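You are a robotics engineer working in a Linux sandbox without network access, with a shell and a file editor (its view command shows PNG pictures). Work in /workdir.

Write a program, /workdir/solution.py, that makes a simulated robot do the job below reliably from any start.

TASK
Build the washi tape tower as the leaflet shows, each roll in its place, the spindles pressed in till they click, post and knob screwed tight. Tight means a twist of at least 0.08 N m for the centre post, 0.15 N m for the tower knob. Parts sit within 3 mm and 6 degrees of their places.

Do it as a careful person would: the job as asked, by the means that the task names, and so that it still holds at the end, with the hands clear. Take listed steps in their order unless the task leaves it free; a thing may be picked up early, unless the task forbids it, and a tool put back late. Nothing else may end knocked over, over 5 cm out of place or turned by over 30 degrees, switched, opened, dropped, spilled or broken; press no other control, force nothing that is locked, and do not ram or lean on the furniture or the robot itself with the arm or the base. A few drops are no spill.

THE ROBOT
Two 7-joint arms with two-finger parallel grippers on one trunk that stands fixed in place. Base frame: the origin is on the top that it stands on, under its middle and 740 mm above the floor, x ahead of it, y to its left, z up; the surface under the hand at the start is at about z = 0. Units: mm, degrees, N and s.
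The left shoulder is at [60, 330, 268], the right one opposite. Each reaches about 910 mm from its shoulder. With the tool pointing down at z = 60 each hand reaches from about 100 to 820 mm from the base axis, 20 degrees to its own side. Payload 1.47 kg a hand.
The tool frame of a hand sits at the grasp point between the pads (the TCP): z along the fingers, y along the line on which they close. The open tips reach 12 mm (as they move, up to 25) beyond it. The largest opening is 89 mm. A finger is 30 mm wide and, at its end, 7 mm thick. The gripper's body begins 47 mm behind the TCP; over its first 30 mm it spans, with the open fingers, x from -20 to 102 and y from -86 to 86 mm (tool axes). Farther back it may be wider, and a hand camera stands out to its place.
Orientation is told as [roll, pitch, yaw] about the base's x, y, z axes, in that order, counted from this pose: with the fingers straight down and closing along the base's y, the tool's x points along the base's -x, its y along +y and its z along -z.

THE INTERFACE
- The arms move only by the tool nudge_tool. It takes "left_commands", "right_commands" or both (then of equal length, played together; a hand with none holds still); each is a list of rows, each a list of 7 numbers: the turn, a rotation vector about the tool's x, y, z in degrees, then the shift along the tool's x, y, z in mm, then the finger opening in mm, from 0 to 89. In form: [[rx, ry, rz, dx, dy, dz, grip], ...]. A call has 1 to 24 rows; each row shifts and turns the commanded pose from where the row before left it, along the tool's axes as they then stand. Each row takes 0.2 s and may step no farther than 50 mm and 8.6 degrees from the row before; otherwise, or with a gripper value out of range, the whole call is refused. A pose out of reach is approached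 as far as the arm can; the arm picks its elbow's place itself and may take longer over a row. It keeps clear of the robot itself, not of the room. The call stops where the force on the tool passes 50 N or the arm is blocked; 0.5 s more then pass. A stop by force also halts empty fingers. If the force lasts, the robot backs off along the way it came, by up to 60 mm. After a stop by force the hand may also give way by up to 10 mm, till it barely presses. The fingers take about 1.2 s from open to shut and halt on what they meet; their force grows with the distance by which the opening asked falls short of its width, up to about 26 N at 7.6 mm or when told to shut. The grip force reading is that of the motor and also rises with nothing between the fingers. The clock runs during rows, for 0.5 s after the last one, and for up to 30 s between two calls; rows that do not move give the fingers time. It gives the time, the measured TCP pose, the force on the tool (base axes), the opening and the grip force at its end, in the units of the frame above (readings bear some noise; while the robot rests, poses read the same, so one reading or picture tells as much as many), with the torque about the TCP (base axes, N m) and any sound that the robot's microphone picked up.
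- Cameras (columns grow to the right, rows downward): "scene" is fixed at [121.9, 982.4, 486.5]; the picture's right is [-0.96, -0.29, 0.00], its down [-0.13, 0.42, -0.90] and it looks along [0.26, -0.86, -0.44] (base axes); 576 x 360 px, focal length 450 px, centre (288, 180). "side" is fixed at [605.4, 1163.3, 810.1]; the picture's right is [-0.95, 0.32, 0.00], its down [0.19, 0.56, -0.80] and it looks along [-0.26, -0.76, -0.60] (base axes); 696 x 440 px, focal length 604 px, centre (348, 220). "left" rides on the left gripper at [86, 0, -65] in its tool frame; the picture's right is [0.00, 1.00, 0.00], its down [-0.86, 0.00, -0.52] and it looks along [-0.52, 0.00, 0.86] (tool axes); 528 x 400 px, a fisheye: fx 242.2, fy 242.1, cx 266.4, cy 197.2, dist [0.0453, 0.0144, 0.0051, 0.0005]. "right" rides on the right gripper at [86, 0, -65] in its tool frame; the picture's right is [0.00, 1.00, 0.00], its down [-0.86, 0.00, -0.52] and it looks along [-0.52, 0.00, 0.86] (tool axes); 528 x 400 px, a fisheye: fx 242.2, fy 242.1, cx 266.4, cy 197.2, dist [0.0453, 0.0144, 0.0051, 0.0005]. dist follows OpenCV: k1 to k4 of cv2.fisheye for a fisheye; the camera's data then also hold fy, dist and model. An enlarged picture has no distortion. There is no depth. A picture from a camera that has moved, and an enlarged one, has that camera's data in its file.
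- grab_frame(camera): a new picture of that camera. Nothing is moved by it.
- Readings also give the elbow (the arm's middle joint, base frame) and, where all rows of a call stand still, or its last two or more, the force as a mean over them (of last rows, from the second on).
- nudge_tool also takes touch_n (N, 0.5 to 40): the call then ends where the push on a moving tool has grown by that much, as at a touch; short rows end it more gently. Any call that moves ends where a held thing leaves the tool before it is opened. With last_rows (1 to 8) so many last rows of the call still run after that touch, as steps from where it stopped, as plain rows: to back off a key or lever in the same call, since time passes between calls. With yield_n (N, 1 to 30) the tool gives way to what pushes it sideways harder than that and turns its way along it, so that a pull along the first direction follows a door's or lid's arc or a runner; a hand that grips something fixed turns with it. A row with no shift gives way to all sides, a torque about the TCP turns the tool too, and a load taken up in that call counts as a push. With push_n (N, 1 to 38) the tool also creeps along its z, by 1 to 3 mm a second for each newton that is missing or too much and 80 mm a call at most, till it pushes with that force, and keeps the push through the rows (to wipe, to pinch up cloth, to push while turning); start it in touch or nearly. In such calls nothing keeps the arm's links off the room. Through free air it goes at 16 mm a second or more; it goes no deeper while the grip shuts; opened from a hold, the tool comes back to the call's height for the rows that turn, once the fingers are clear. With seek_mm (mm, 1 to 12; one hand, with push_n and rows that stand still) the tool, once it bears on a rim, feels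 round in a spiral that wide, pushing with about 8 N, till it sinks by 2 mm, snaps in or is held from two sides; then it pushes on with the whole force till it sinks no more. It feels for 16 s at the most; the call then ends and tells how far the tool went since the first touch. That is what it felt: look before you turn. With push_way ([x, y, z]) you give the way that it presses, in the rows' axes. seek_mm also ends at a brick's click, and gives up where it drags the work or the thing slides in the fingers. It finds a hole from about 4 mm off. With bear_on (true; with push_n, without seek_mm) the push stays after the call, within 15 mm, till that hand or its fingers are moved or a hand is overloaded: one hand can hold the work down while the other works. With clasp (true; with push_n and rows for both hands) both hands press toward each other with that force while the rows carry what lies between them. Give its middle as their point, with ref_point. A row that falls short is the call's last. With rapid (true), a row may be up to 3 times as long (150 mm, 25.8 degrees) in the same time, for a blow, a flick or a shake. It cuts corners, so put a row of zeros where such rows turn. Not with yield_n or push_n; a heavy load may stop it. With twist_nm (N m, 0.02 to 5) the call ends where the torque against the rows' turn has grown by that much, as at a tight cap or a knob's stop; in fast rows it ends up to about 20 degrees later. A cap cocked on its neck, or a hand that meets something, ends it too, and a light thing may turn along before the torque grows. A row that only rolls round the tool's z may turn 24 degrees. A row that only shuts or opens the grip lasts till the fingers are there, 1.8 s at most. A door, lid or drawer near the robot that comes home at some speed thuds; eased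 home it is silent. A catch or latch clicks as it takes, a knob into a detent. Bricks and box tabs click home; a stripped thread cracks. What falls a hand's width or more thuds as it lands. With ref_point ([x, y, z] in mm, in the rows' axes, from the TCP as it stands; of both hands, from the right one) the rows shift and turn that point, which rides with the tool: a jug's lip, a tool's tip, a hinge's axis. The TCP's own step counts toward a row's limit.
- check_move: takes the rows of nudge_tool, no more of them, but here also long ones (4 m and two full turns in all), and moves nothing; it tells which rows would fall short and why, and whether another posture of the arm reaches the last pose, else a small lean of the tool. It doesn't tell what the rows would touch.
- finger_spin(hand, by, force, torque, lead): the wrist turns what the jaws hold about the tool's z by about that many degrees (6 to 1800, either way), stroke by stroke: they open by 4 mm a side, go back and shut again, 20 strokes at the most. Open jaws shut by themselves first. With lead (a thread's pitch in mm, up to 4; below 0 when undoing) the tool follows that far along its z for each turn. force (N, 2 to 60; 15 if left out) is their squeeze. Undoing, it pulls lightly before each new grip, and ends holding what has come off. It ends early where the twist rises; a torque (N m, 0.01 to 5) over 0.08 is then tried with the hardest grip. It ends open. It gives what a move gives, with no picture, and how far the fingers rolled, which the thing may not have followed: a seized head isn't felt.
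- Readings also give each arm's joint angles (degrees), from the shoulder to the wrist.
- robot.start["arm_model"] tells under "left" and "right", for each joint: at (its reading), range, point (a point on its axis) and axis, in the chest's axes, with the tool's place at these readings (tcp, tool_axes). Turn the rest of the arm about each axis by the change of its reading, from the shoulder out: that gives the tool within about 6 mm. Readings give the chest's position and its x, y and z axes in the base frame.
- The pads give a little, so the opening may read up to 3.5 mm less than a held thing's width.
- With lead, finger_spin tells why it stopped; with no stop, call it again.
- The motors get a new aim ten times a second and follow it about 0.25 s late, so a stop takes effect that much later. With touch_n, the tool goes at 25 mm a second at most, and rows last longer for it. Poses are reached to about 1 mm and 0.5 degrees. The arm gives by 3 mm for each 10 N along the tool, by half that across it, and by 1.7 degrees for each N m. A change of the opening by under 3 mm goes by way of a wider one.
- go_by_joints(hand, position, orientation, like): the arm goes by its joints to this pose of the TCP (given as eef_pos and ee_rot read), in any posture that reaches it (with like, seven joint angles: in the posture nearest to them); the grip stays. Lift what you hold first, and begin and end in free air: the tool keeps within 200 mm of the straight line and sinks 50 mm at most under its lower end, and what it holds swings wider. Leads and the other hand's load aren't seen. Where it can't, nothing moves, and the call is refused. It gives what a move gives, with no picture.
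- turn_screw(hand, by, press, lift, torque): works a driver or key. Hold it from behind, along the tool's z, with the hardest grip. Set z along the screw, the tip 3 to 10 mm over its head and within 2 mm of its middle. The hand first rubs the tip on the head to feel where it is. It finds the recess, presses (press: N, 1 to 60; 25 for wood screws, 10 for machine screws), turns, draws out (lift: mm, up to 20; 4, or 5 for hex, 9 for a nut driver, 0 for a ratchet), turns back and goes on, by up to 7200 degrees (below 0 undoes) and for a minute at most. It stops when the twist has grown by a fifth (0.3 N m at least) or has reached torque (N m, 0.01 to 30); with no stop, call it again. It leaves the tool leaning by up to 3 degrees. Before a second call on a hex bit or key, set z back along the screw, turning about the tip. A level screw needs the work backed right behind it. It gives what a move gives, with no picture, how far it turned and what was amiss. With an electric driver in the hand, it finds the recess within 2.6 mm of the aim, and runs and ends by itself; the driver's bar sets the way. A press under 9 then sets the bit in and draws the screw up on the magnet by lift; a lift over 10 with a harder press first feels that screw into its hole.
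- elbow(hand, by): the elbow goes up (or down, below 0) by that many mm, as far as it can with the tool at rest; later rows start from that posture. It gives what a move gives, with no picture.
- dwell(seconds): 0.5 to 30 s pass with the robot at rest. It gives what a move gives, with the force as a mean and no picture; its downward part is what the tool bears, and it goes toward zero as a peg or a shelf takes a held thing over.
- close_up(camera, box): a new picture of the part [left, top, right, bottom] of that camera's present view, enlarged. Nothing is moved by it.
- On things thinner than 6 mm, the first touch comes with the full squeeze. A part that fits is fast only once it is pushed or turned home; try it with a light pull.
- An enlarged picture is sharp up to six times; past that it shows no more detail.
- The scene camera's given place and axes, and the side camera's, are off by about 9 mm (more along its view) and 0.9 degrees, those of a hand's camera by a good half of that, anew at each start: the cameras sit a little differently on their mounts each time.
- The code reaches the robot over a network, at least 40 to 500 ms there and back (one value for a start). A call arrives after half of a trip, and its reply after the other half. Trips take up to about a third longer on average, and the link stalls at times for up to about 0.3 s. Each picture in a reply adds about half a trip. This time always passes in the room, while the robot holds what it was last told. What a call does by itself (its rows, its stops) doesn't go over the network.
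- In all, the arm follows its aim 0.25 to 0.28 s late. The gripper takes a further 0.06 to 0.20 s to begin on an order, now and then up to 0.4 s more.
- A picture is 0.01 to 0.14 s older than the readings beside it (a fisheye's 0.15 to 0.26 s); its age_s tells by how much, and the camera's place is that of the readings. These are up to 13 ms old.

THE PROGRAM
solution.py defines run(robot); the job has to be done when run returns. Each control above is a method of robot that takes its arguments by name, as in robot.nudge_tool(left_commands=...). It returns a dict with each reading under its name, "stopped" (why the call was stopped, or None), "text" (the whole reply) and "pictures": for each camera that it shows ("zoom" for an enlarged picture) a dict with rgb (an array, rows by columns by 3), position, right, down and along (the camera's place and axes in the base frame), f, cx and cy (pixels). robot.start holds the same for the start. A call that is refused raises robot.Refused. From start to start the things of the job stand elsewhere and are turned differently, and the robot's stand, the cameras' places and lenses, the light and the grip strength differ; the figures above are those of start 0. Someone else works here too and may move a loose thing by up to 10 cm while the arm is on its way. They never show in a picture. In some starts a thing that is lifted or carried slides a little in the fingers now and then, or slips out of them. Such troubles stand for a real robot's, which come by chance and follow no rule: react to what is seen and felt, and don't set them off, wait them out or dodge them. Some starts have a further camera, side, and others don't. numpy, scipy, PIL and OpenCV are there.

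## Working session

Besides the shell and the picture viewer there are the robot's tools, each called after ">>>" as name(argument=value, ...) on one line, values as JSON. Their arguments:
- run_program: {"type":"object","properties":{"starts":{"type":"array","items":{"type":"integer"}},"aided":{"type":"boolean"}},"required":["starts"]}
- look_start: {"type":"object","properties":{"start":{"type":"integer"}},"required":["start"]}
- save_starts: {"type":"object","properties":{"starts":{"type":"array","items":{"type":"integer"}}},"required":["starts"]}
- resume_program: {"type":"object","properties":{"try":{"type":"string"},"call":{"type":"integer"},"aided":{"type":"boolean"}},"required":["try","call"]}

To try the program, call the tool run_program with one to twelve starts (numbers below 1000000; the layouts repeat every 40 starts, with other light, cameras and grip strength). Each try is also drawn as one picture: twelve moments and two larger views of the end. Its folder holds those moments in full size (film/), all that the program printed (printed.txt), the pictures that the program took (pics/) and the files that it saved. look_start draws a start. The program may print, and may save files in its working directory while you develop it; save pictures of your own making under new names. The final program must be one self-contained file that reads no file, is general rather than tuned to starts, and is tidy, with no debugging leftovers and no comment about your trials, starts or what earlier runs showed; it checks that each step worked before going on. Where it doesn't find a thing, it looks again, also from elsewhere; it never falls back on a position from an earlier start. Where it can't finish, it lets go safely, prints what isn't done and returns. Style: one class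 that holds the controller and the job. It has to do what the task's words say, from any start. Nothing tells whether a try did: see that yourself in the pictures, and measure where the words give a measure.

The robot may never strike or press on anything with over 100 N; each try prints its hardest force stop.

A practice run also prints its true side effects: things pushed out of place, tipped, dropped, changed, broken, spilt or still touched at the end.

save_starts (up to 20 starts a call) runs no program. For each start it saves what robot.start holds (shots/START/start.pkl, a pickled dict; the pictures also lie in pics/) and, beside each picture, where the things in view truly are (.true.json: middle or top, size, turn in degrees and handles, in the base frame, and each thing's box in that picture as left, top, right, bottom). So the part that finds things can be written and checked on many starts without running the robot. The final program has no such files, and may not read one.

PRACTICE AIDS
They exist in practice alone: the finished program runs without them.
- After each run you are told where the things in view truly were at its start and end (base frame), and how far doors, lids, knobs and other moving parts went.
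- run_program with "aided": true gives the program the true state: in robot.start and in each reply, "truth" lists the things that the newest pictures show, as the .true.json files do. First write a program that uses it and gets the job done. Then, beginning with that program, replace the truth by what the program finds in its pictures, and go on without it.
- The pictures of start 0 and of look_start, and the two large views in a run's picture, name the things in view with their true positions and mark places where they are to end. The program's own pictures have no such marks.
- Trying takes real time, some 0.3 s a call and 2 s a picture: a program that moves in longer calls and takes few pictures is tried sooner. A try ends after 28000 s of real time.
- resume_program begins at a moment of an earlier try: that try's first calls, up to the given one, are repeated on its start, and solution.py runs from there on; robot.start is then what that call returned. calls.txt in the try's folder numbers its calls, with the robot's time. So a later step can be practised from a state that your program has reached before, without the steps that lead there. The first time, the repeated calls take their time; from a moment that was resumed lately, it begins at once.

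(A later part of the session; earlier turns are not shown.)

```bash
cd /workdir; cat parts/50_survey.py parts/60_plan.py
```

```text
    # ------------------------------------------------------------------ finding the parts

    def seat(self, part):
        """Where a part's foot belongs."""
        socket = SOCKETS[self.sockets[part.ring]] if part.ring else np.zeros(3)
        return self.base.pos + self.base.rot @ socket + part.height * UP

    def things(self, but=()):
        """All that stands on the table, with the fitted parts where the base has them."""
        for part in self.parts:
            if part.placed:
                part.pos, part.rot = self.seat(part), self.base.rot
        return [thing for thing in (self.base, *self.fixtures, *self.parts)
                if thing.pos is not None and not any(thing is other for other in but)]

    def frame(self):
        """The base and the parts that are fixed to it without play."""
        self.things()
        return [self.base] + [part for part in self.parts if part.placed and part.kind in ("post", "spindle")]

    def viewpoint(self, hand, pos, rot):
        """Travels to a pose, or as near to it as is easy for the arm."""
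        for shoulder, far in ((self.arms[self.other(hand)].shoulder, 2000.0), (self.arms[hand].shoulder, 640.0)):
            radius = np.clip(self.flat(pos - shoulder), 290.0, far)
            pos = self.at_height(shoulder + radius * self.ray(self.heading(pos - shoulder)), pos[2])
        roll = self.wrist_angles(hand, pos, rot)[1]
        rot = self.turn(UP * (np.clip(roll, -150.0, 150.0) - roll)) @ rot
        if not self.reachable(hand, pos, rot):
            return False
        self.travel(hand, pos, rot)
        return True

    def tell_rings(self, view, base, built):
        """Tells the sockets apart by the colours of their rings. Returns False if these are not plain to see."""
        tints = []
        for socket in SOCKETS:
            points = base.pos + self.circle(23.6, 15.0, socket)[:, :3] @ base.rot.T
            points = points[self.visible(view, points, built)]
            if len(points) > 5:
                red, green, _ = np.median(self.sample(view, points[None])[0], 0) + 10.0
                tints.append(np.log(red / green))
        if len(tints) < 3 or np.diff(np.sort(tints)).min() < 0.15:
            return False
        self.sockets = dict(zip(("green", "brown", "red"), np.argsort(tints)))
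        return True

    def find_base(self, hand):
        """Looks for the base till one picture shows it clearly."""
        middle = self.heading(self.base.rot[:, 0])
        poses = [(self.turn(UP * (middle + angle)), 0.0) for angle in range(-60, 60, 6)]
        stands = [(330, 120, 90), (330, 330, -90), (330, 0, -90), (330, 480, 90),
                  (330, -100, 90), (330, 600, -90), (400, 200, 0), (400, -100, 0)]
        if self.base.pos is not None:
            stands = [(*(self.base.pos - 40.0 * self.ray(heading))[:2], heading) for heading in (-90, 0, 70)] + stands
        for x, y, heading in stands:
            if not self.viewpoint(hand, np.array([x, y, 320.0]), self.tool(heading)):
                continue
            base = self.candidates([self.grab(hand)], "base", poses, 1, {})[0]
            view = self.zoom(hand, [base], 15.0)
            built = [self.thing(part.kind, base.pos + base.rot @ socket + part.height * UP)
                     for part in self.parts if part.placed
                     for socket in (SOCKETS if part.ring else np.zeros((1, 3)))]
            quality = self.match([view], [base], [4, 4, 0.5 if self.arms[hand].calibrated else 6, 0, 0, 2], built)
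            self.log("base", base.pos, base.score, quality)
            if quality > 0.5 and (self.parts[4].placed or self.tell_rings(view, base, built)):
                self.base.pos, self.base.rot = self.at_height(base.pos, 0.0), base.rot
                return
        raise RuntimeError("the base is not to be seen")

    def calibrate(self, hand):
        """Finds the error of a hand camera's mount from views of the base from all round."""
        arm, views, rows, places = self.arms[hand], [], [], []
        azimuth = self.heading(self.base.pos - arm.shoulder)
        for roll, height, lean in ((-135, 220, 0), (-45, 260, -25), (45, 200, 0), (135, 280, 0),
                                   (0, 220, -15), (90, 240, 15), (-90, 240, 0)):
            pos = self.at_height(self.base.pos + 30.0 * self.ray(azimuth + roll), height)
            if len(views) == 4 or not self.viewpoint(hand, pos, self.tool(azimuth + roll, lean)):
                continue
            view, seen = self.zoom(hand, [self.base], 15.0), self.thing("base", self.base.pos, self.base.rot)
            others = self.things(but=[self.base])
            if max(self.match([view], [seen], [spread, spread, 5, 0, 0, 2], others) for spread in (8, 3)) > 0.5:
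                views.append(view)
                rows.append(np.hstack([view.axes, -np.eye(3)[:, :2]]))
                places.append(seen.pos)
                self.base.rot = seen.rot
        if len(views) < 3:
            raise RuntimeError("the base is not where it was seen")
        solution = np.linalg.lstsq(np.vstack(rows), -np.concatenate(places), rcond=None)[0]
        arm.mount[:3] += solution[:3]
        self.base.pos = self.at_height(solution[3:], 0.0)
        spread = [2, 2, 0, 0, 0, 1, 4, 4, 4, 0.6, 0.6, 0.6]
        quality = self.match(views, [self.base], spread, self.things(but=[self.base]), search=False)
        self.log("calibrated", hand, quality, self.base.pos, arm.mount)
        if quality < 0.5:
            arm.mount[:] = 0.0
            raise RuntimeError("the views of the base do not agree")
        arm.calibrated = True

    def survey_views(self, shift):
        """Pictures of the whole table round the base, from both directions."""
        views = []
        for x, y, heading in ((90, 330, -70), (-70, 130, -110), (90, -60, -70), (-70, -260, -110), (70, -380, -80),
                              (-90, -230, 80), (90, -50, 70), (-90, 130, 90), (90, 300, 70), (-70, 420, 100)):
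            pos = np.array([np.clip(self.base.pos[0], 310.0, 390.0) + x, self.base.pos[1] + y + shift, 300.0])
            if self.viewpoint("left", pos, self.tool(heading + 0.2 * shift)):
                views.append(self.grab("left"))
        return views

    def resting_poses(self, kind, fallen):
        """Groups of turns and heights at which a kind of part may rest on the table."""
        if kind == "plate":
            return [[(self.turn(UP * angle), 0.0) for angle in range(0, 120, 6)]]
        poses = [[(np.eye(3), 0.0)]]
        if kind == "post":
            poses.append([(np.eye(3), 4.0)])
        if fallen:
            poses.append([(self.turn(UP * angle) @ LYING, HANDLING[kind][0] / 2.0) for angle in range(0, 360, 10)])
        return poses

    def middle(self, thing):
        return thing.pos + thing.rot[:, 2] * max(solid[4] for solid in self.shapes[thing.kind].solids) / 2.0

    def identify(self, views, centre, reach):
        """Gives each part that is lost, or lay within reach of centre, the place that fits it best."""
        loose = [part for part in self.parts
                 if not part.placed and (part.pos is None or self.flat(part.pos - centre) < reach)]
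        x, y = MAP_X[None], MAP_Y[:, None]
        allowed = ((self.bare > 0.35) & (np.hypot(x - self.base.pos[0], y - self.base.pos[1]) > 76.0)
                   & (np.hypot(x - centre[0], y - centre[1]) < reach + 30.0))
        levels, offers, others = {}, [], self.things(but=loose)
        for kind in dict.fromkeys(part.kind for part in loose):
            parts = [part for part in loose if part.kind == kind]
            for poses in self.resting_poses(kind, any(part.disturbed for part in parts)):
                for thing in self.candidates(views, kind, poses, len(parts) + 3, levels, allowed):
                    near = [view for view in views if self.flat(thing.pos - view.origin) < 1.1 * view.origin[2]]
                    if thing.score < 0.2 or not near:
                        continue
                    spread = [1.5, 1.5, 0, 0, 0, 3 if len(poses) > 1 else 0]
                    merit = thing.score + self.match(near, [thing], spread, others, search=len(poses) > 1)
                    colour = self.colour(near, thing, others)
                    thing.colour = colour
                    offers += [(merit - 0.08 * self.mismatch(part, colour), part, thing) for part in parts]
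        settled = [part for part in self.parts if not part.placed and not any(part is other for other in loose)]
        for merit, part, thing in sorted(offers, key=lambda offer: -offer[0]):
            if merit > 0.75 and not any(other is part or self.overlap(thing, other) for other in settled):
                part.pos, part.rot = thing.pos, thing.rot
                settled.append(part)
                self.log("  found", part.name, part.pos, part.rot[:, 2], merit, thing.colour, self.mismatch(part, thing.colour))
        post = self.parts[0]
        if not post.placed and post.pos is not None and post.pos[2] == 4.0:
            self.fixtures[3:] = [self.thing("holder", self.at_height(post.pos, 0.0))]

    def overlap(self, first, second):
        widths = [70.0 if thing.kind == "plate" else HANDLING[thing.kind][0] for thing in (first, second)]
        return self.flat(self.middle(first) - self.middle(second)) < 0.45 * sum(widths)

    def survey(self):
        """Finds the base and all loose parts; looks again from elsewhere for those it misses."""
        self.set_grip("left", OPEN)
        self.find_base("left")
        if not self.arms["left"].calibrated:
            self.calibrate("left")
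        views = []
        for shift in (0.0, 90.0, -90.0):
            views += self.survey_views(shift)
            self.keep("survey", views)
            self.map_table(views)
            self.identify(views, self.base.pos, 1000.0)
            missing = [part for part in self.parts if part.pos is None]
            if not missing:
                return
            for part in missing:
                part.disturbed = True
        self.log("missing", [part.name for part in missing])

    def seek(self, part):
        """Looks for a lost part round the place where it was, on its seat, and all over the table."""
        part.disturbed, hand, views = True, self.hand, []
        if part.last_seen is not None and self.arms[hand].calibrated:
            self.set_grip(hand, OPEN)
            azimuth = self.heading(part.last_seen - self.arms[hand].shoulder)
            for roll in (-120.0, 0.0, 120.0):
                pos = self.at_height(part.last_seen + 30.0 * self.ray(azimuth + roll), 250.0)
                if self.viewpoint(hand, *self.keep_back(pos, self.tool(azimuth + roll))):
                    views.append(self.grab(hand))
        if views:
            self.keep("seek", views)
            self.identify(views, part.last_seen, 150.0)
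            if part.pos is None and self.flat(part.last_seen - self.seat(part)) < 60.0:
                part.placed = self.height_over_seat(part, 0.44) is not None
        if part.pos is None and not part.placed:
            self.survey()
        if part.pos is None and not part.placed:
            raise LookupError(f"the {part.name} is not to be seen anywhere")
    # ------------------------------------------------------------------ choosing a grasp

    def hand_points(self, gap):
        """Points on the surface of the hand, in the tool frame."""
        clouds = []
        for box in self.hand_boxes(gap):
            spans = [np.linspace(low, high, int((high - low) / 10.0) + 2) for low, high in zip(box[:3], box[3:])]
            grid = np.stack(np.meshgrid(*spans), -1).reshape(-1, 3)
            clouds.append(grid[((grid == box[:3]) | (grid == box[3:])).any(1)])
        return np.vstack(clouds)

    def clearance(self, points, things):
        """The least room between points and the table, leaflets, wall and things."""
        x, y, z = points.T
        room = min((np.interp(y, MAP_Y, self.boards) + 0.55 * z - x).min() - 4.0, self.leaflet + 185.0 - x.max())
        for thing in things:
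            if self.flat(thing.pos - points[0]) > 280.0:
                continue
            for cx, cy, radius, bottom, top in self.shapes[thing.kind].solids:
                upright = thing.rot[2, 2] > 0.9
                for along in [top] if upright else np.linspace(bottom, top, 5):
                    centre = thing.pos + thing.rot @ [cx, cy, along] + (0.0 if upright else radius) * UP
                    room = min(room, np.maximum(self.flat(points - centre) - radius, 4.0 * (z - centre[2])).min())
        return room

    def hands_over(self, point, nearest=208.0):
        """The hands whose wrist can stand over a point."""
        radii = {hand: self.flat(point - arm.shoulder) for hand, arm in self.arms.items()}
        return [hand for hand in radii if nearest < radii[hand] < 700.0 and radii[self.other(hand)] > 260.0]

    def merit(self, hand, pos, rot, cloud, things):
        """How good a pose is for the hand; not above zero if it cannot be used."""
        radius = self.flat(pos - WRIST * rot[:, 2] - self.arms[hand].shoulder)
        roll = abs(self.wrist_angles(hand, pos, rot)[1])
        points = pos + cloud @ rot.T
        if (hand not in self.hands_over(pos - WRIST * rot[:, 2]) or roll > 160.0
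                or points[cloud[:, 2] < -30.0, 2].min() < 6.0):
            return 0.0
        ease = 1.0 - roll / 700.0 - max(240.0 - radius, radius - 675.0, 0.0) / 60.0
        return (min(self.clearance(points, things), 25.0) - 3.0) * ease

    def grip_pose(self, part, rot, out):
        """Where the TCP stands to grip a part with these tool axes, out from the part's axis."""
        axis, tip = part.rot[:, 2], self.tips(part.width)
        slope = rot[:, 0] @ axis
        touch = np.clip(-16.0 * slope, -8.0, 8.0)
        point = part.pos + part.rot @ out + axis * (part.depth + (15.5 - abs(touch)) * abs(slope))
        pos = point - rot @ [touch, 0.0, tip]
        if abs(slope) > 0.95:
            pos = self.middle(part) - (tip - 8.0) * rot[:, 2]
        lowest = pos[2] + tip * rot[2, 2] - 15.5 * abs(rot[2, 0])
        return pos + max(2.0 - lowest, 0.0) * UP

    def grips(self, part, lean):
        """The tool axes and offsets with which a part can be gripped at this lean."""
        if part.kind == "plate":
            return [(self.tool(self.heading(part.rot @ socket) + about, lean), 0.6 * socket)
                    for socket in SOCKETS for about in (0.0, 180.0)]
        if part.rot[2, 2] > 0.9:
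            headings = np.arange(0.0, 360.0, 15.0)
        else:
            headings = self.heading(part.rot[:, 2]) + np.array([180.0] if lean else [0.0, 180.0])
        return [(self.tool(heading, lean), np.zeros(3)) for heading in headings]

    def seats(self, part):
        """The poses, alike for its shape, in which a part is brought to its seat."""
        return [self.thing(part.kind, self.seat(part) + 3.0 * UP, self.base.rot @ self.turn(UP * angle))
                for angle in range(0, 360, 120 if part.kind == "plate" else 15)]

    def stands(self, part):
        """Upright poses of a part on free spots of the table."""
        return [self.thing(part.kind, spot, self.turn(UP * angle))
                for spot in self.free_spots() for angle in range(0, 360, 30)]

    def beds(self, part):
        """Lying poses of a part on free spots, from which a leaning hand can stand it up."""
        beds, cloud, things = [], self.hand_points(part.width + 20.0), self.things(but=[part])
        for spot in self.free_spots():
            for angle in self.heading(spot - self.arms["left"].shoulder) + np.array([-130, -100, -70, 70, 100, 130]):
                bed = SimpleNamespace(**vars(part))
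                bed.pos, bed.rot = spot + part.width / 2.0 * UP, self.turn(UP * angle) @ LYING
                bed.pos = bed.pos + self.at_height(spot - self.middle(bed), 0.0)
                rot, out = self.grips(bed, -55.0)[0]
                pos = self.grip_pose(bed, rot, out)
                if self.merit("left", pos, rot, cloud, things) > 6.0 and self.reachable("left", pos, rot):
                    beds.append(bed)
        return beds

    def placing(self, hand, part, in_hand, rests, least=0.0):
        """The best of some poses for a part that lies like this in a hand, with the tool's axes."""
        cloud, things, options = self.hand_points(part.width + 10.0), self.things(but=[part]), []
        for rest in rests:
            rot = rest.rot @ in_hand[1].T
            pos = rest.pos - rot @ in_hand[0]
            beside = [thing for thing in things if thing is self.base or self.flat(thing.pos - rest.pos) > 5.0]
            options.append((self.merit(hand, pos, rot, cloud, beside), rest, pos, rot))
        for merit, rest, pos, rot in sorted(options, key=lambda option: -option[0])[:4]:
            if merit > least and self.reachable(hand, pos, rot):
                return rest, rot
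        return None

    def plan(self, part, rests, leans):
        """Chooses a hand and a grip with which a part can be taken to one of some poses."""
        things, cloud = self.things(but=[part]), self.hand_points(part.width + 20.0)
        for least in (9.0, 0.0):
            for lean in leans:
                for hand in self.arms:
                    picks = [(self.grip_pose(part, rot, out), rot, out) for rot, out in self.grips(part, lean)]
                    picks = [(self.merit(hand, *pick[:2], cloud, things), *pick) for pick in picks]
                    for merit, pos, rot, out in sorted(picks, key=lambda pick: -pick[0])[:6]:
                        in_hand = rot.T @ (part.pos - pos), rot.T @ part.rot
                        if (merit > least and self.reachable(hand, pos, rot)
                                and self.placing(hand, part, in_hand, rests, least / 3.0)):
                            self.log("plan", part.name, hand, "lean", lean, "heading", self.heading(rot[:, 0]), merit)
                            return hand, rot, out
        return None

    def free_spots(self):
        """Places on the bare table, far from all things, from where a part is easily taken."""
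        x, y = np.meshgrid(MAP_X[::10], MAP_Y[::10])
        spots = np.dstack([x, y, 0.0 * x])[(self.bare[::10, ::10] > 0.8) & (x < self.leaflet - 60.0)]
        radii = np.array([self.flat(spots - arm.shoulder) for arm in self.arms.values()])
        spots = spots[(radii.min(0) > 260.0) & (radii[0] < 640.0) & (spots[:, 0] > 150.0)
                      & (self.flat(spots - self.base.pos) < 330.0)]
        room = np.min([self.flat(spots - self.middle(thing)) - (75.0 if thing.kind in ("base", "plate", "column") else 35.0)
                       for thing in self.things()], 0)
        chosen = []
        for spot in spots[np.argsort(-room)][:max(int((room > 45.0).sum()), 1)]:
            if all(self.flat(spot - other) > 90.0 for other in chosen):
                chosen.append(spot)
        return chosen[:4]
```

```bash
cd /workdir; cat parts/70_job.py
```

```text
    # ------------------------------------------------------------------ handling a part

    def hold(self, part):
        """Notes how a part lies in its hand."""
        pos, rot = self.pose(part.hand)
        part.in_hand = rot.T @ (part.pos - pos), rot.T @ part.rot

    def holds(self, part):
        return part.hand is not None and abs(self.gap(part.hand) - part.width) < 5.0

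    def track(self, part):
        """Brings the place of a held part up to date."""
        pos, rot = self.pose(part.hand)
        part.pos, part.rot = pos + rot @ part.in_hand[0], rot @ part.in_hand[1]
        if not self.holds(part):
            raise RuntimeError("it is not in the fingers")

    def descend(self, hand, z, limit):
        """Lowers the tool to a height. Returns False if it touches something before that."""
        tare = self.force(hand)
        for _ in range(4):
            before = self.pose(hand)[0][2]
            if not self.shift(hand, (z - self.arms[hand].aim[0][2]) * UP, step=5.0, touch_n=limit):
                return True
            self.follow(hand, [], rest=3)
            self.log("touch", self.pose(hand)[0], self.force(hand) - tare)
            if (self.force(hand) - tare)[2] > 1.2 or self.pose(hand)[0][2] > before - 0.4:
                break
        return False

    def close_in(self, hand, pos):
        """Lowers the open fingers round a part."""
        self.descend(hand, pos[2] + 6.0, 4.0)
        if self.pose(hand)[0][2] < pos[2] + 9.0:
            self.shift(hand, pos - self.pose(hand)[0], step=3.0, rest=3, touch_n=4.0)
        if self.pose(hand)[0][2] > pos[2] + 2.5:
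            raise RuntimeError("the fingers met something on their way down")

    def grip(self, part, hand):
        """Shuts the fingers on a part, which they bring into their middle."""
        self.set_grip(hand, 0.0)
        pos, rot = self.pose(hand)
        part.pos = part.pos - rot[:, 1] * (rot[:, 1] @ (part.pos - pos))
        part.hand = hand
        self.hold(part)
        self.log("gripped", self.gap(hand), self.state[hand + "_grasp_force"], part.in_hand[0])
        self.track(part)

    def ready(self, hand, opening):
        if not self.arms[hand].calibrated:
            self.set_grip(hand, OPEN)
            self.calibrate(hand)
        self.arms[hand].grip = opening

    def grasp(self, part, hand, rot, out):
        """Looks at a part from close by and grips it."""
        self.ready(hand, part.width + 20.0)
        grasp, turns = part.rot.T @ rot, part.kind == "plate" or part.rot[2, 2] < 0.9
        self.travel(hand, self.grip_pose(part, rot, out) + 55.0 * UP, rot)
        view, seen = self.zoom(hand, [part], 16.0), self.thing(part.kind, part.pos, part.rot)
        quality = self.match([view], [seen], [3, 3, 0.1, 0, 0, 3 * turns], self.things(but=[part]))
        self.log("pick", part.name, seen.pos, seen.pos - part.pos, "q", quality)
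        self.keep("pick", [view], [seen])
        if quality < 0.28:
            raise RuntimeError("it is not where it was seen")
        part.pos, part.rot, rot = self.at_height(seen.pos, part.pos[2]), seen.rot, seen.rot @ grasp
        pos = self.grip_pose(part, rot, out)
        self.arrive(hand, [(pos + 45.0 * UP, rot)], rest=3)
        self.close_in(hand, pos)
        self.grip(part, hand)

    def line_up(self, part, foot, rot):
        """The tool pose near these axes that holds a part upright with its foot at a point."""
        offset, held = part.in_hand
        if part.kind == "plate":
            turn = self.heading((self.base.rot.T @ rot @ held)[:, 0])
            rot = self.base.rot @ self.turn(UP * 120.0 * np.round(turn / 120.0)) @ held.T
        else:
            tilt = np.degrees(np.cross((rot @ held)[:, 2], UP))
            rot = self.turn(tilt) @ rot if np.linalg.norm(tilt) > 0.5 else rot
        return foot - rot @ offset, rot

    def carry(self, part, rests, rise):
        """Takes a held part to the best of some poses, so much higher. Returns that pose."""
        found = self.placing(part.hand, part, part.in_hand, rests)
        if not found:
            raise RuntimeError("the hand finds no room to set it down")
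        rest, rot = found
        self.travel(part.hand, rest.pos + rise * UP - rot @ part.in_hand[0], rot,
                    130.0 + np.linalg.norm(part.in_hand[0]))
        self.track(part)
        return rest

    def measure_tower(self, view):
        """Finds where the base stands now, which may have been pushed a little or turned."""
        frame, foot, best = self.frame(), self.at_height(self.base.pos, 0.0), (0.0, None)
        for angle in sorted(range(-56, 57, 7), key=abs):
            turn = self.turn(UP * angle)
            seen = [self.thing(thing.kind, foot + turn @ (thing.pos - self.base.pos), turn @ thing.rot)
                    for thing in frame]
            quality = self.match([view], seen, [2.5, 2.5, 0.2, 0, 0, 2], self.things(but=frame))
            best = max(best, (quality, seen[0]), key=lambda found: found[0])
            if quality > 0.52:
                break
        self.log("  tower", best[1] and best[1].pos, best[1] and best[1].pos - self.base.pos, angle, best[1] and self.heading(best[1].rot[:, 0]), "q", best[0])
        self.base_lost = best[0] < 0.42
        if self.base_lost:
            raise RuntimeError("the base is not where it was seen")
        self.base.pos, self.base.rot = best[1].pos, best[1].rot
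        if not self.parts[1].placed:
            self.tell_rings(view, self.base, self.things(but=[self.base]))

    def measure_held(self, view, part):
        """Finds how a part really lies in the fingers, in which it may have slid or turned."""
        self.track(part)
        others, least, best = self.things(but=[part]), 0.3, None
        guesses = [(0.0, [0.7, 0.4, 0.05, 0.2, 0.4])] + [(drop, [2, 0.4, 3, 0.2, 3]) for drop in (0.0, 7.0, 14.0, 21.0)]
        for drop, spread in guesses + [(4.0, [7, 0.4, 7, 0.2, 8])]:
            seen = self.thing(part.kind, part.pos - drop * UP, part.rot)
            quality = self.match([view], [seen], [*spread, 0.5 * (part.kind == "plate")], others, view.tool[1])
            self.log("     try", view.tool[1].T @ (seen.pos - part.pos), self.turn_vector(view.tool[1].T @ seen.rot @ part.rot.T @ view.tool[1]), quality)
            if quality > least:
                best, least = seen, quality + 0.06
            least = max(least, 0.44)
        if best is not None:
            if np.linalg.norm(best.pos - part.pos) > 2.5: self.log("SLID", view.tool[1].T @ (best.pos - part.pos), least)
            part.pos, part.rot = best.pos, best.rot
            self.hold(part)

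    def present(self, part):
        """Carries a part over its seat, looks at both and lines them up. Returns the force without a load."""
        hand = part.hand
        self.carry(part, self.seats(part), part.entry + 28.0 - part.height)
        for _ in range(4):
            self.track(part)
            view = self.zoom(hand, [self.base, part])
            self.keep("present", [view], [part] + self.frame())
            self.measure_held(view, part)
            self.measure_tower(view)
            now, rot = self.arms[hand].aim
            pos, rot = self.line_up(part, self.at_height(self.seat(part), part.entry + 28.0), rot)
            self.arrive(hand, [(pos, rot)], rest=3)
            if np.linalg.norm(pos - now) < 4.0:
                tare = self.force(hand)
                self.descend(hand, pos[2] - 23.0, 3.0)
                return tare
        raise RuntimeError("it does not stay lined up")

    def feel_down(self, part, goal, tare, step=1.6):
        """Lowers a part step by step to goal, giving way sideways. Returns False if it bears on something first."""
        for _ in range(30):
            self.track(part)
            force = self.force(part.hand) - tare
            self.log("     ", part.pos - goal, force)
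            if force[2] > 2.2:
                return False
            if part.pos[2] < goal[2] + 0.4:
                return True
            if self.flat(force) > 1.0:
                goal = goal + self.at_height(0.2 * force, 0.0)
            way = np.clip((goal - part.pos) * [0.8, 0.8, 1.0], [-1.6, -1.6, -step], 1.6)
            self.shift(part.hand, way, rest=3)
        return False

    def press(self, hand, tare, load, steps=12):
        """Presses down with a load, and gives way to what pushes the tool sideways."""
        for _ in range(steps):
            force = self.force(hand) - tare
            self.log("     press", self.pose(hand)[0], force)
            if abs(force[2] - load) < 1.0 + 0.12 * load and self.flat(force) < 1.5 + 0.45 * load:
                return
            self.shift(hand, np.clip((force - load * UP) * [0.13, 0.13, 0.33], -2.0, 2.0), rest=3)

    def enter(self, part, tare):
        """Brings a part into its hole or onto its pins; where it bears on a rim, tries again beside it."""
        hand, floor = part.hand, 85.0 if part.kind == "plate" else part.entry - 3.0
        for length, heading in PROBES:
            goal = self.at_height(self.seat(part) + length * self.ray(heading), floor)
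            if self.force(hand)[2] > tare[2] + 1.2:
                self.shift(hand, 3.0 * UP, rest=0)
                lifted = self.at_height(goal, part.pos[2] + 2.5)
                self.follow(hand, [self.line_up(part, lifted, self.arms[hand].aim[1])], rest=3)
            if self.feel_down(part, goal, tare) or part.pos[2] < floor + 1.2:
                return
            view = self.zoom(hand, [self.base, part])
            self.keep("contact", [view], [part] + self.frame())
            self.measure_held(view, part)
            if part.pos[2] < floor - 1.0:
                return
            self.measure_tower(view)
            self.log("contact", length, heading, part.pos - self.seat(part), part.entry - part.height)
        raise RuntimeError("it does not go in")

    def rise(self, hand):
        pos, rot = self.arms[hand].aim
        self.follow(hand, [(pos + 16.0 * UP, rot)], step=8.0, rest=0)
        self.arrive(hand, [(self.at_height(pos, max(pos[2] + 50.0, 160.0)), rot)])

    def release(self, part):
        """Opens the fingers a little and takes the hand up and away."""
        hand, part.hand = part.hand, None
        self.set_grip(hand, part.width + 10.0)
        self.rise(hand)

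    def put_down(self, part, rests):
        """Sets a held part down on the table."""
        hand = part.hand
        rest = self.carry(part, rests, 40.0)
        self.measure_held(self.zoom(hand, [part], 16.0), part)
        pos, rot = self.arms[hand].aim
        if rest.rot[2, 2] > 0.9 and part.kind != "plate":
            pos, rot = self.line_up(part, rest.pos + 40.0 * UP, rot)
        self.arrive(hand, [(pos - 15.0 * UP, rot)], rest=3)
        tare = self.force(hand)
        self.descend(hand, pos[2] - 38.0, 3.0)
        self.press(hand, tare, 2.5, 6)
        self.press(hand, tare, 0.5, 3)
        self.track(part)
        self.log("put down", part.name, part.pos - rest.pos, part.rot[:, 2])
        part.pos, part.rot = self.at_height(part.pos, rest.pos[2]), rest.rot
        self.release(part)

    # ------------------------------------------------------------------ the steps of the job

    def take(self, part):
        """Picks a part up so that it can be fitted; stands it up or moves it first where need be."""
        for _ in range(4):
            if part.pos is None:
                self.seek(part)
            if part.rot[2, 2] > 0.9:
                ways = [(self.seats, LEANS), (self.stands, LEANS)]
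            else:
                ways = [(self.stands, (-45.0, -55.0)), (self.beds, (0.0,))]
            for poses, leans in ways:
                rests = poses(part)
                grip = self.plan(part, rests, leans)
                if grip:
                    break
            else:
                raise RuntimeError("no hand gets at it")
            self.grasp(part, *grip)
            self.shift(part.hand, 20.0 * UP, step=7.0, rest=0)
            self.track(part)
            if poses == self.seats:
                return
            self.put_down(part, rests)
        raise RuntimeError("no hand can take it to its seat")

    def insert(self, part):
        """Sets a held part onto its seat and lets go."""
        hand, tare = part.hand, self.present(part)
        if "roll" in part.kind:
            if self.feel_down(part, self.at_height(self.seat(part), 75.0), tare, 3.5):
                lowest = max(part.height + 0.5, 45.0 + part.pos[2] - self.pose(hand)[0][2])
                self.feel_down(part, self.at_height(self.seat(part), lowest), tare, 9.0)
            if part.pos[2] > 76.0:
                raise RuntimeError("it does not go over the spindle")
            part.placed = True
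        else:
            self.enter(part, tare)
            part.placed = True
            for load in (5.0, 9.0, 14.0) if part.kind == "spindle" else (3.0,):
                self.press(hand, tare, load)
                if not self.loose_spindles():
                    break
            self.press(hand, tare, 0.0)
        self.log("seated", part.pos - self.seat(part), self.loose_spindles())
        self.release(part)

    def spindles(self):
        return [part for part in self.parts if part.kind == "spindle" and part.placed]

    def loose_spindles(self):
        """How many of the spindles in the base have not been heard to click in."""
        return max(len(self.spindles()) - self.clicks, 0)

    def roll(self, hand):
        return self.wrist_angles(hand, *self.arms[hand].aim)[1]

    def spin(self, hand, roll, speed, lead=0.0, **guard):
        """Rolls the upright tool, and lets it follow a thread of this lead. Returns why it stopped."""
        (pos, rot), angle = self.arms[hand].aim, roll - self.roll(hand)
        poses = [(pos + UP * lead * part / 360.0, self.turn(UP * part) @ rot) for part in angle * np.arange(1, 4) / 3]
        return self.follow(hand, poses, spin=speed, rest=0, **guard)

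    def reach_for(self, part, roll):
        """Takes hold of a part on its seat from straight above. Returns the force without a load."""
        standing = SimpleNamespace(**vars(part))
        standing.pos, standing.rot = self.seat(part), self.base.rot
        for hand in self.hands_over(standing.pos):
            rot = self.tool(self.heading(standing.pos - self.arms[hand].shoulder) + roll)
            if self.reachable(hand, self.grip_pose(standing, rot, np.zeros(3)), rot):
                break
        else:
            raise RuntimeError("no hand can get straight over it")
        self.ready(hand, part.width + 12.0)
        self.travel(hand, self.grip_pose(standing, rot, np.zeros(3)) + 55.0 * UP, rot)
        standing.pos = self.seat(part) + self.check(part) * UP
        standing.pos[:2] = self.seat(part)[:2]
        self.close_in(hand, self.grip_pose(standing, rot, np.zeros(3)))
        tare = self.force(hand)
        self.grip(part, hand)
        self.follow(hand, [], rest=3)
        return tare

    def regrip(self, part, roll, z):
        """Lets go, rolls the hand and takes hold again at a height. Returns the force without a load."""
        hand = part.hand
        self.follow(hand, [(self.pose(hand)[0], self.arms[hand].aim[1])], rest=0)
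        self.set_grip(hand, part.width + 9.0)
        self.spin(hand, roll, 20.0)
        self.shift(hand, (z - self.pose(hand)[0][2]) * UP, rest=3)
        tare = self.force(hand)
        self.set_grip(hand, 0.0)
        self.follow(hand, [], rest=3)
        self.track(part)
        return tare

    def screw(self, part):
        """Screws a part down, stroke by stroke, till more twist than the task asks for is felt twice."""
        tare, hand = self.reach_for(part, 140.0), part.hand
        z, aim, felt = self.pose(hand)[0][2], 0.0, 0
        for stroke in range(30):
            self.press(hand, tare, 8.0 if aim else 5.0)
            before = self.roll(hand)
            if aim:
                stopped = self.spin(hand, before - 22.0, 1.0, twist_nm=aim)
                if stopped:
                    felt += 1
                elif aim > TIGHT[part.kind] + 0.035:
                    aim -= 0.01
                else:
                    aim, felt = 0.0, 0
            else:
                stopped = self.spin(hand, -140.0, 5.0, 1.0, twist_nm=0.06)
                aim = TIGHT[part.kind] + 0.06 if stopped else 0.0
            self.log("stroke", stroke, before - self.roll(hand), bool(stopped), "aim", aim, self.pose(hand)[0], z, self.force(hand) - tare, self.state[hand + "_moment"][2], self.loose_spindles())
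            z += (self.roll(hand) - before) / 360.0
            self.base.pos = self.at_height(self.pose(hand)[0], 0.0)
            if felt == 2:
                part.fast = True
                return self.press(hand, tare, 0.0)
            if self.roll(hand) < -110.0 or self.pose(hand)[0][2] < z - 2.5:
                tare = self.regrip(part, 140.0, z)
        raise RuntimeError("it does not get tight")

    def loosen(self, part):
        """Undoes a screwed part by most of a turn."""
        tare, hand = self.reach_for(part, -120.0), part.hand
        part.fast = False
        self.press(hand, tare, 6.0)
        self.spin(hand, 120.0, 5.0, 1.0)
        self.base.pos = self.at_height(self.pose(hand)[0], 0.0)
        self.press(hand, tare, 0.0)
        self.release(part)

    def press_home(self, spindle, load):
        """Presses with shut fingers on a spindle, or on the plate where it lies on it."""
        for hand, about in ((hand, about) for hand in self.hands_over(self.base.pos) for about in (0.0, 180.0)):
            out = self.seat(spindle) - self.base.pos
            rot = self.tool(self.heading(out) + about)
            pos = self.at_height(self.base.pos + 0.9 * out, 93.0 + self.tips(0.0))
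            if abs(self.wrist_angles(hand, pos, rot)[1]) < 150.0 and self.reachable(hand, pos, rot):
                break
        else:
            raise RuntimeError("no hand can get straight over a spindle")
        self.ready(hand, 0.0)
        before = self.seat(spindle)
        self.travel(hand, pos + 42.0 * UP, rot, 160.0)
        self.measure_tower(self.zoom(hand, self.frame()))
        self.arrive(hand, [(self.at_height(pos + self.seat(spindle) - before, pos[2] + 10.0), rot)], rest=3)
        tare = self.force(hand)
        self.descend(hand, pos[2], 3.0)
        self.press(hand, tare, load)
        self.press(hand, tare, 0.0, 4)
        self.rise(hand)

    def mend_spindles(self):
        """Presses on the spindles in turn, with the knob undone and harder each round, till all have clicked in."""
        if self.parts[-1].fast:
            self.loosen(self.parts[-1])
        for load in (5.0, 9.0, 14.0):
            for spindle in sorted(self.spindles(), key=lambda part: self.flat(self.seat(part) - self.pose(self.hand)[0])):
                self.press_home(spindle, load)
                self.log("pressed", spindle.name, load, self.loose_spindles())
                if not self.loose_spindles():
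                    return
        raise RuntimeError("a spindle does not click in")

    def height_over_seat(self, part, least):
        """Looks for a part on the tower, if need be from other sides. Returns how high it sits, or None."""
        hand = self.hand
        azimuth = self.heading(self.base.pos - self.arms[hand].shoulder)
        for roll in (None, -110.0, 0.0, 110.0):
            if roll is not None and not self.viewpoint(hand, self.at_height(self.seat(part), 190.0), self.tool(azimuth + roll)):
                continue
            view = self.zoom(hand, self.frame() + [self.thing(part.kind, self.seat(part))])
            self.measure_tower(view)
            seen = self.thing(part.kind, self.seat(part) + (0.0 if part.fast else 3.0) * UP, self.base.rot)
            play = 1.2 if "roll" in part.kind else 0.3
            quality = self.match([view], [seen], [play, play, 2, 0, 0, 0], self.things(but=[part]))
            self.keep("inspect", [view], [seen] + self.frame())
            self.log("inspect", part.name, seen.pos - self.seat(part), "q", quality)
            if quality > least:
                return seen.pos[2] - self.seat(part)[2]
        return None

    def check(self, part):
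        """Makes sure that a part is on the tower. Returns its height over its seat."""
        height = self.height_over_seat(part, 0.36)
        if height is None:
            part.pos, part.placed = self.seat(part), False
            raise RuntimeError("it is not seen on the tower")
        return height

    def recover(self, part):
        """Gets the hand into free air after a mishap and notes what has become of the part."""
        hand = self.hand
        if part.placed or part is self.base or not self.holds(part):
            if part.hand is not None:
                part.pos, part.hand = self.pose(hand)[0], None
            if not part.placed and part.pos is not None:
                part.last_seen, part.pos = part.pos, None
            self.open_up(hand)
        self.rise(hand)
        if self.base_lost:
            self.find_base(hand)
            self.base_lost = False

    def fit(self, part):
        """Does one step of the leaflet, or what is left of it, and checks it."""
        if part.hand and part.mishaps % 2 == 0:
            self.put_down(part, self.stands(part))
        if not part.placed and part.pos is None:
            self.seek(part)
        if not part.placed:
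            if not part.hand:
                self.take(part)
            self.insert(part)
        if self.loose_spindles():
            self.check(part)
            self.mend_spindles()
        if not part.fast:
            self.screw(part)
            self.release(part)
        if self.check(part) > 2.5:
            part.fast = part.kind not in TIGHT
            raise RuntimeError("it is not down on its seat")
        if self.loose_spindles():
            raise RuntimeError("a spindle has popped out")

    def persist(self, step, part):
        """Does a step, and tries again where something goes amiss."""
        for part.mishaps in range(9):
            try:
                if part.mishaps:
                    self.recover(part)
                return step(part)
            except (RuntimeError, self.robot.Refused) as mishap:
                print(f"{part.name}: {mishap}")
                self.log("TROUBLE", part.name, mishap, self.pose(self.hand)[0], self.gap(self.hand), self.loose_spindles())
        raise LookupError(f"the step with the {part.name} keeps failing")

    def prepare(self, base):
        """Finds all parts and makes sure that a hand can stand straight over the base."""
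        self.park("right")
        self.park("left")
        self.survey()
        if not self.hands_over(base.pos, 232.0):
            self.slide(base)

    def slide(self, base):
        """Pinches the base by its stud and slides it to the nearest free place that a hand gets over."""
        rim, others = base.pos + self.circle(74.0, 0.0)[:, :3], self.things(but=[base])
        for way in (length * out for length in range(10, 160, 5) for out in self.ray(np.arange(0.0, 360.0, 10.0))):
            if (self.hands_over(base.pos + way, 238.0)
                    and self.clearance(np.vstack([rim + way / 2.0, rim + way]), others) > 5.0):
                grip = self.plan(base, [self.thing("base", base.pos + way, base.rot)], LEANS)
                if grip:
                    break
        else:
            raise LookupError("there is no room for the base within reach")
        self.grasp(base, *grip)
        self.shift(base.hand, way, step=3.0, rest=3)
        self.track(base)
        self.release(base)
        self.measure_tower(self.zoom(self.hand, [base]))
        if not self.hands_over(base.pos, 225.0):
            raise RuntimeError("it has not followed the hand")

    def leave(self):
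        """Sets down what is still held and takes both hands clear."""
        try:
            for part in self.parts:
                if self.holds(part) and not part.placed:
                    self.rise(part.hand)
                    self.put_down(part, self.stands(part))
        except (RuntimeError, self.robot.Refused) as mishap:
            print(f"Setting down failed: {mishap}")
        self.open_up(self.hand)
        try:
            self.park(self.hand)
        except (RuntimeError, self.robot.Refused) as mishap:
            print(f"Parking failed: {mishap}")

    def build(self):
        """Builds the tower, and tells what is not done if that fails."""
        undone = list(self.parts)
        try:
            self.persist(self.prepare, self.base)
            while undone:
                self.persist(self.fit, undone[0])
                undone.pop(0)
            print("The tower is built.")
        except LookupError as reason:
            print(f"Stopped: {reason}. Not done: {', '.join(part.name for part in undone)}.")
        self.leave()
```

```bash
cd /workdir; cat parts/90_debug.py exp4.py mk.py edit.py harness.py t9.py
```

```text
    def log(self, *items):
        def show(item):
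            if isinstance(item, (np.ndarray, list)) and len(item) and not isinstance(item[0], str):
                return "[" + " ".join(f"{v:.2f}" for v in item) + "]"
            return f"{item:.3f}" if isinstance(item, (float, np.floating)) else str(item)
        with open("log.txt", "a") as file:
            print(f"{self.state['time']:.0f}", *map(show, items), file=file)

    def keep(self, tag, views, things=()):
        import copy
        import pickle
        bare = [SimpleNamespace(**{k: v for k, v in vars(view).items() if k not in ("smooth", "plan")}) for view in views]
        for view in bare:
            view.rgb = cv2.imencode(".jpg", np.ascontiguousarray(view.rgb), [cv2.IMWRITE_JPEG_QUALITY, 97, cv2.IMWRITE_JPEG_SAMPLING_FACTOR, cv2.IMWRITE_JPEG_SAMPLING_FACTOR_444])[1]
        with open("kept.pkl", "ab") as file:
            pickle.dump(dict(tag=tag, time=self.state["time"], views=bare, things=copy.deepcopy(list(things)), base=self.base,
                             parts=self.parts, sockets=self.sockets, fixtures=self.fixtures,
                             mount={h: a.mount for h, a in self.arms.items()}), file)



def run(robot):
    TowerBuilder(robot).build()
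class Experiment(TowerBuilder):
    def truth(self):
        out = []
        for t in self.call("grab_frame", camera=self.hand).get("truth", []):
            if any(w in t["name"] for w in ("tower base", "post", "plate", "knob")) or ("spindle" in t["name"] and self.flat(np.array(t["centre"]) - self.base.pos) < 60):
                out.append(f'{t["name"].split()[-1][:4]} {t["yaw"]:.0f}/{t["tilt"]}')
        return " ".join(sorted(out))

    def twist(self, hand, n=5):
        return np.mean([self.call("nudge_tool", **{hand + "_commands": [[0.0] * 6 + [self.arms[hand].grip]]})[hand + "_moment"][2] for _ in range(n)])

    def screw(self, part):
        tare, hand = self.reach_for(part, 140.0), part.hand
        z = self.pose(hand)[0][2]
        zero = None
        for stroke in range(14):
            self.press(hand, tare, 5.0)
            before = self.roll(hand)
            stopped = self.spin(hand, -140.0, 5.0, 1.0, twist_nm=0.06)
            self.log("stroke", stroke, before - self.roll(hand), bool(stopped), self.pose(hand)[0], z, self.force(hand) - tare, self.loose_spindles(), self.truth())
            z += (self.roll(hand) - before) / 360.0
            self.base.pos = self.at_height(self.pose(hand)[0], 0.0)
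            self.follow(hand, [(self.pose(hand)[0], self.arms[hand].aim[1])], rest=0)
            self.set_grip(hand, part.width + 9.0)
            self.spin(hand, 140.0, 20.0)
            self.shift(hand, (z - self.pose(hand)[0][2]) * UP, rest=3)
            tare = self.force(hand)
            if stopped:
                zero = self.twist(hand, 8)
            self.set_grip(hand, 0.0)
            self.follow(hand, [], rest=3)
            if stopped:
                target = self.post_target if part.kind == "post" else 0.25
                extra = 0
                for step in range(22):
                    self.press(hand, tare, 10.0, 4)
                    self.spin(hand, self.roll(hand) - 2.5, 1.0)
                    self.follow(hand, [], rest=2)
                    twist = self.twist(hand) - zero
                    self.log("TIGHT", part.kind, step, "twist", twist, self.force(hand) - tare, self.pose(hand)[0], "loose", self.loose_spindles(), self.truth())
                    extra += self.loose_spindles() > 0
                    if twist > target or extra > 3 or (step == 4 and twist < 0.03):
                        break
                if twist > 0.05:
                    self.press(hand, tare, 0.0)
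                    part.fast = True
                    return
        raise RuntimeError("it does not get tight")

    def persist(self, step, part):
        for part.mishaps in range(3):
            try:
                if part.mishaps:
                    self.recover(part)
                return step(part)
            except (RuntimeError, self.robot.Refused) as mishap:
                print(f"{part.name}: {mishap}")
                self.log("TROUBLE", part.name, mishap, self.pose(self.hand)[0], self.gap(self.hand), self.loose_spindles())
                if part.kind == "knob" and part.fast and not part.mishaps and self.loose_spindles():
                    for spindle in self.spindles():
                        self.press_home(spindle, 12.0)
                        self.log("pressed under tight knob", self.loose_spindles(), self.truth())
                if part.kind == "knob" and part.fast and part.mishaps:
                    return
        raise LookupError(f"the step with the {part.name} keeps failing")

    def survey(self):
        super().survey()
        self.post_target = 0.10 if int(self.robot.start["left_eef_pos"][1]) % 2 else 0.25
        self.log("post target", self.post_target)
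        self.parts_all = self.parts

    def build(self):
        try:
            self.persist(self.prepare, self.base)
            for part in self.parts:
                if "roll" not in part.kind:
                    self.persist(self.fit, part)
        except LookupError as reason:
            print(reason)
        self.leave()

    def seek(self, part):
        raise LookupError("lost " + part.name)


def run(robot):
    Experiment(robot).build()
"""mk.py [exp.py]: builds solution.py (with debugging), optionally with an experiment appended"""
import sys,glob
src=''.join(open(f).read() for f in sorted(glob.glob('/workdir/parts/*.py')))
for e in sys.argv[1:]: src+='\n\n'+open(e).read()
open('/workdir/solution.py','w').write(src)
compile(src,'solution.py','exec'); print(len(src))
import re
class F:
    def __init__(s,name): s.p='/workdir/parts/'+name; s.s=open(s.p).read()
    def sub(s,name,new):
        m=re.search(r'    (@staticmethod\n    )?def '+name+r'\(.*?(?=\n    def |\n    @|\n    # ---|\Z)',s.s,re.S)
        assert m,name
        s.s=s.s[:m.start()]+(new.strip('\n')+'\n' if new.strip() else '')+s.s[m.end()+(0 if new.strip() else 1):]; return s
    def rep(s,a,b,n=1):
        assert s.s.count(a)>=1,a
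        assert n==0 or s.s.count(a)==n,(a,s.s.count(a))
        s.s=s.s.replace(a,b); return s
    def save(s): open(s.p,'w').write(s.s)
import pickle,glob,json,numpy as np,cv2,time,types,sys
from types import SimpleNamespace
from show import montage
def load():
    src=''.join(open(f).read() for f in sorted(glob.glob('/workdir/parts/*.py')))
    open('/workdir/built.py','w').write(src)
    import importlib,built; importlib.reload(built); return built
S=load()
def builder(n=0):
    return S.TowerBuilder(SimpleNamespace(start=pickle.load(open(f'/workdir/shots/{n if n<28 else 0}/start.pkl','rb'))))
def toview(b,p,hand='left',gap=88.8):
    v=b.view(p.get('hand',hand),p); v.tag=p['tag']; v.gap=gap
    if 'rot' in p:
        from lib0 import rmat
        v.tool=(np.array(p['tcp']),rmat(p['rot']))
    else: v.tool=p['tcp']
    return v
def truth(n):
    T={}
    for f in glob.glob(f'/workdir/shots/{n}/pics/*.true.json'):
        for t in json.load(open(f))['things']: T[(t['name'],tuple(t['centre']))]=t
    return list(T.values())
def draw(b,v,things,others=(),k=1,col=(0,255,255)):
    im=cv2.resize(v.rgb[...,::-1],None,fx=k,fy=k,interpolation=cv2.INTER_CUBIC)
    if things:
        P,_=b.outline(v,things,others)
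        for u in b.project(v,P): cv2.circle(im,tuple(np.rint((u+.5)*k-.5).astype(int).tolist()),0 if k==1 else 1,col,-1)
    return im
def survey(run,n):
    b=builder(n); V,base,mount=pickle.load(open(f'/workdir/runs/{run}_start{n}/views.pkl','rb')); b.arms['left'].mount=mount; b.base=base
    return b,V,truth(n)
SURV=[('014',19),('015',0),('015',1),('015',7),('015',24)]
def kept(run):
    f=open(f'/workdir/runs/{run}/kept.pkl','rb'); out=[]
    while True:
        try: k=pickle.load(f)
        except EOFError: break
        for v in k['views']:
            if v.rgb.ndim<3: v.rgb=cv2.imdecode(v.rgb,1)
        out.append(k)
    return out
def restore(k,n=0):
    import copy
    b=builder(n); k=copy.deepcopy({a:c for a,c in k.items() if a!='views'})
    b.base,b.parts,b.sockets,b.fixtures=k['base'],k['parts'],k['sockets'],k['fixtures']
    for h in b.arms: b.arms[h].mount=k['mount'][h]
    b.log=lambda *a:None; b.keep=lambda *a:None
    return b
from harness import *
K=kept('020_start5')
k=[k for k in K if k['tag']=='seek'][0]
b=restore(k); views=k['views']; part=b.parts[1]
old=[kk for kk in K if kk['tag']=='survey'][0]
bo=restore(old); bo.parts=[kk for kk in K if kk['tag']=='pick'][0]['parts']
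X,Y=np.meshgrid(np.arange(200,640,2.),np.arange(-60,460,2.))
G=np.dstack([X,Y,0*X])
def flat(b,v,things):
    c=np.log(b.sample(v,G)+10); eye=b.camera(v)[0]
    w=np.clip(1-(b.flat(G-eye)/(1.3*eye[2]))**2,0,1)*b.visible(v,G,things)
    w=cv2.erode(w.astype(np.float32),np.ones((3,3)))
    m=cv2.GaussianBlur(c*(w>0)[...,None],(0,0),12)/(cv2.GaussianBlur((w>0).astype(np.float32),(0,0),12)[...,None]+1e-3)
    return c-m,w
F=[flat(bo,v,bo.things()) for v in old['views']]
W=sum(w for _,w in F); ref=sum(c*w[...,None] for c,w in F)/(W[...,None]+1e-6)
N=[flat(b,v,b.things(but=[part])) for v in views]
show=lambda c,w:(np.clip(128+300*c[...,::-1],0,255)*(w>0)[...,None]).astype(np.uint8)
row=[show(ref,W)]+[show(c,w) for c,w in N]
D=[np.linalg.norm(c-ref,axis=2)*(w>0)*(W>0) for c,w in N]
ws=sum(w*(W>0) for _,w in N)
tot=sum(np.minimum(d,.3)*w for d,(_,w) in zip(D,N))/(ws+.05)
g=lambda d:cv2.cvtColor(np.clip(d*800,0,255).astype(np.uint8),cv2.COLOR_GRAY2BGR)
cv2.imwrite('v/a.png',cv2.resize(np.vstack([np.hstack(row),np.hstack([g(tot)]+[g(d) for d in D])]),None,fx=1.8,fy=1.8))
```

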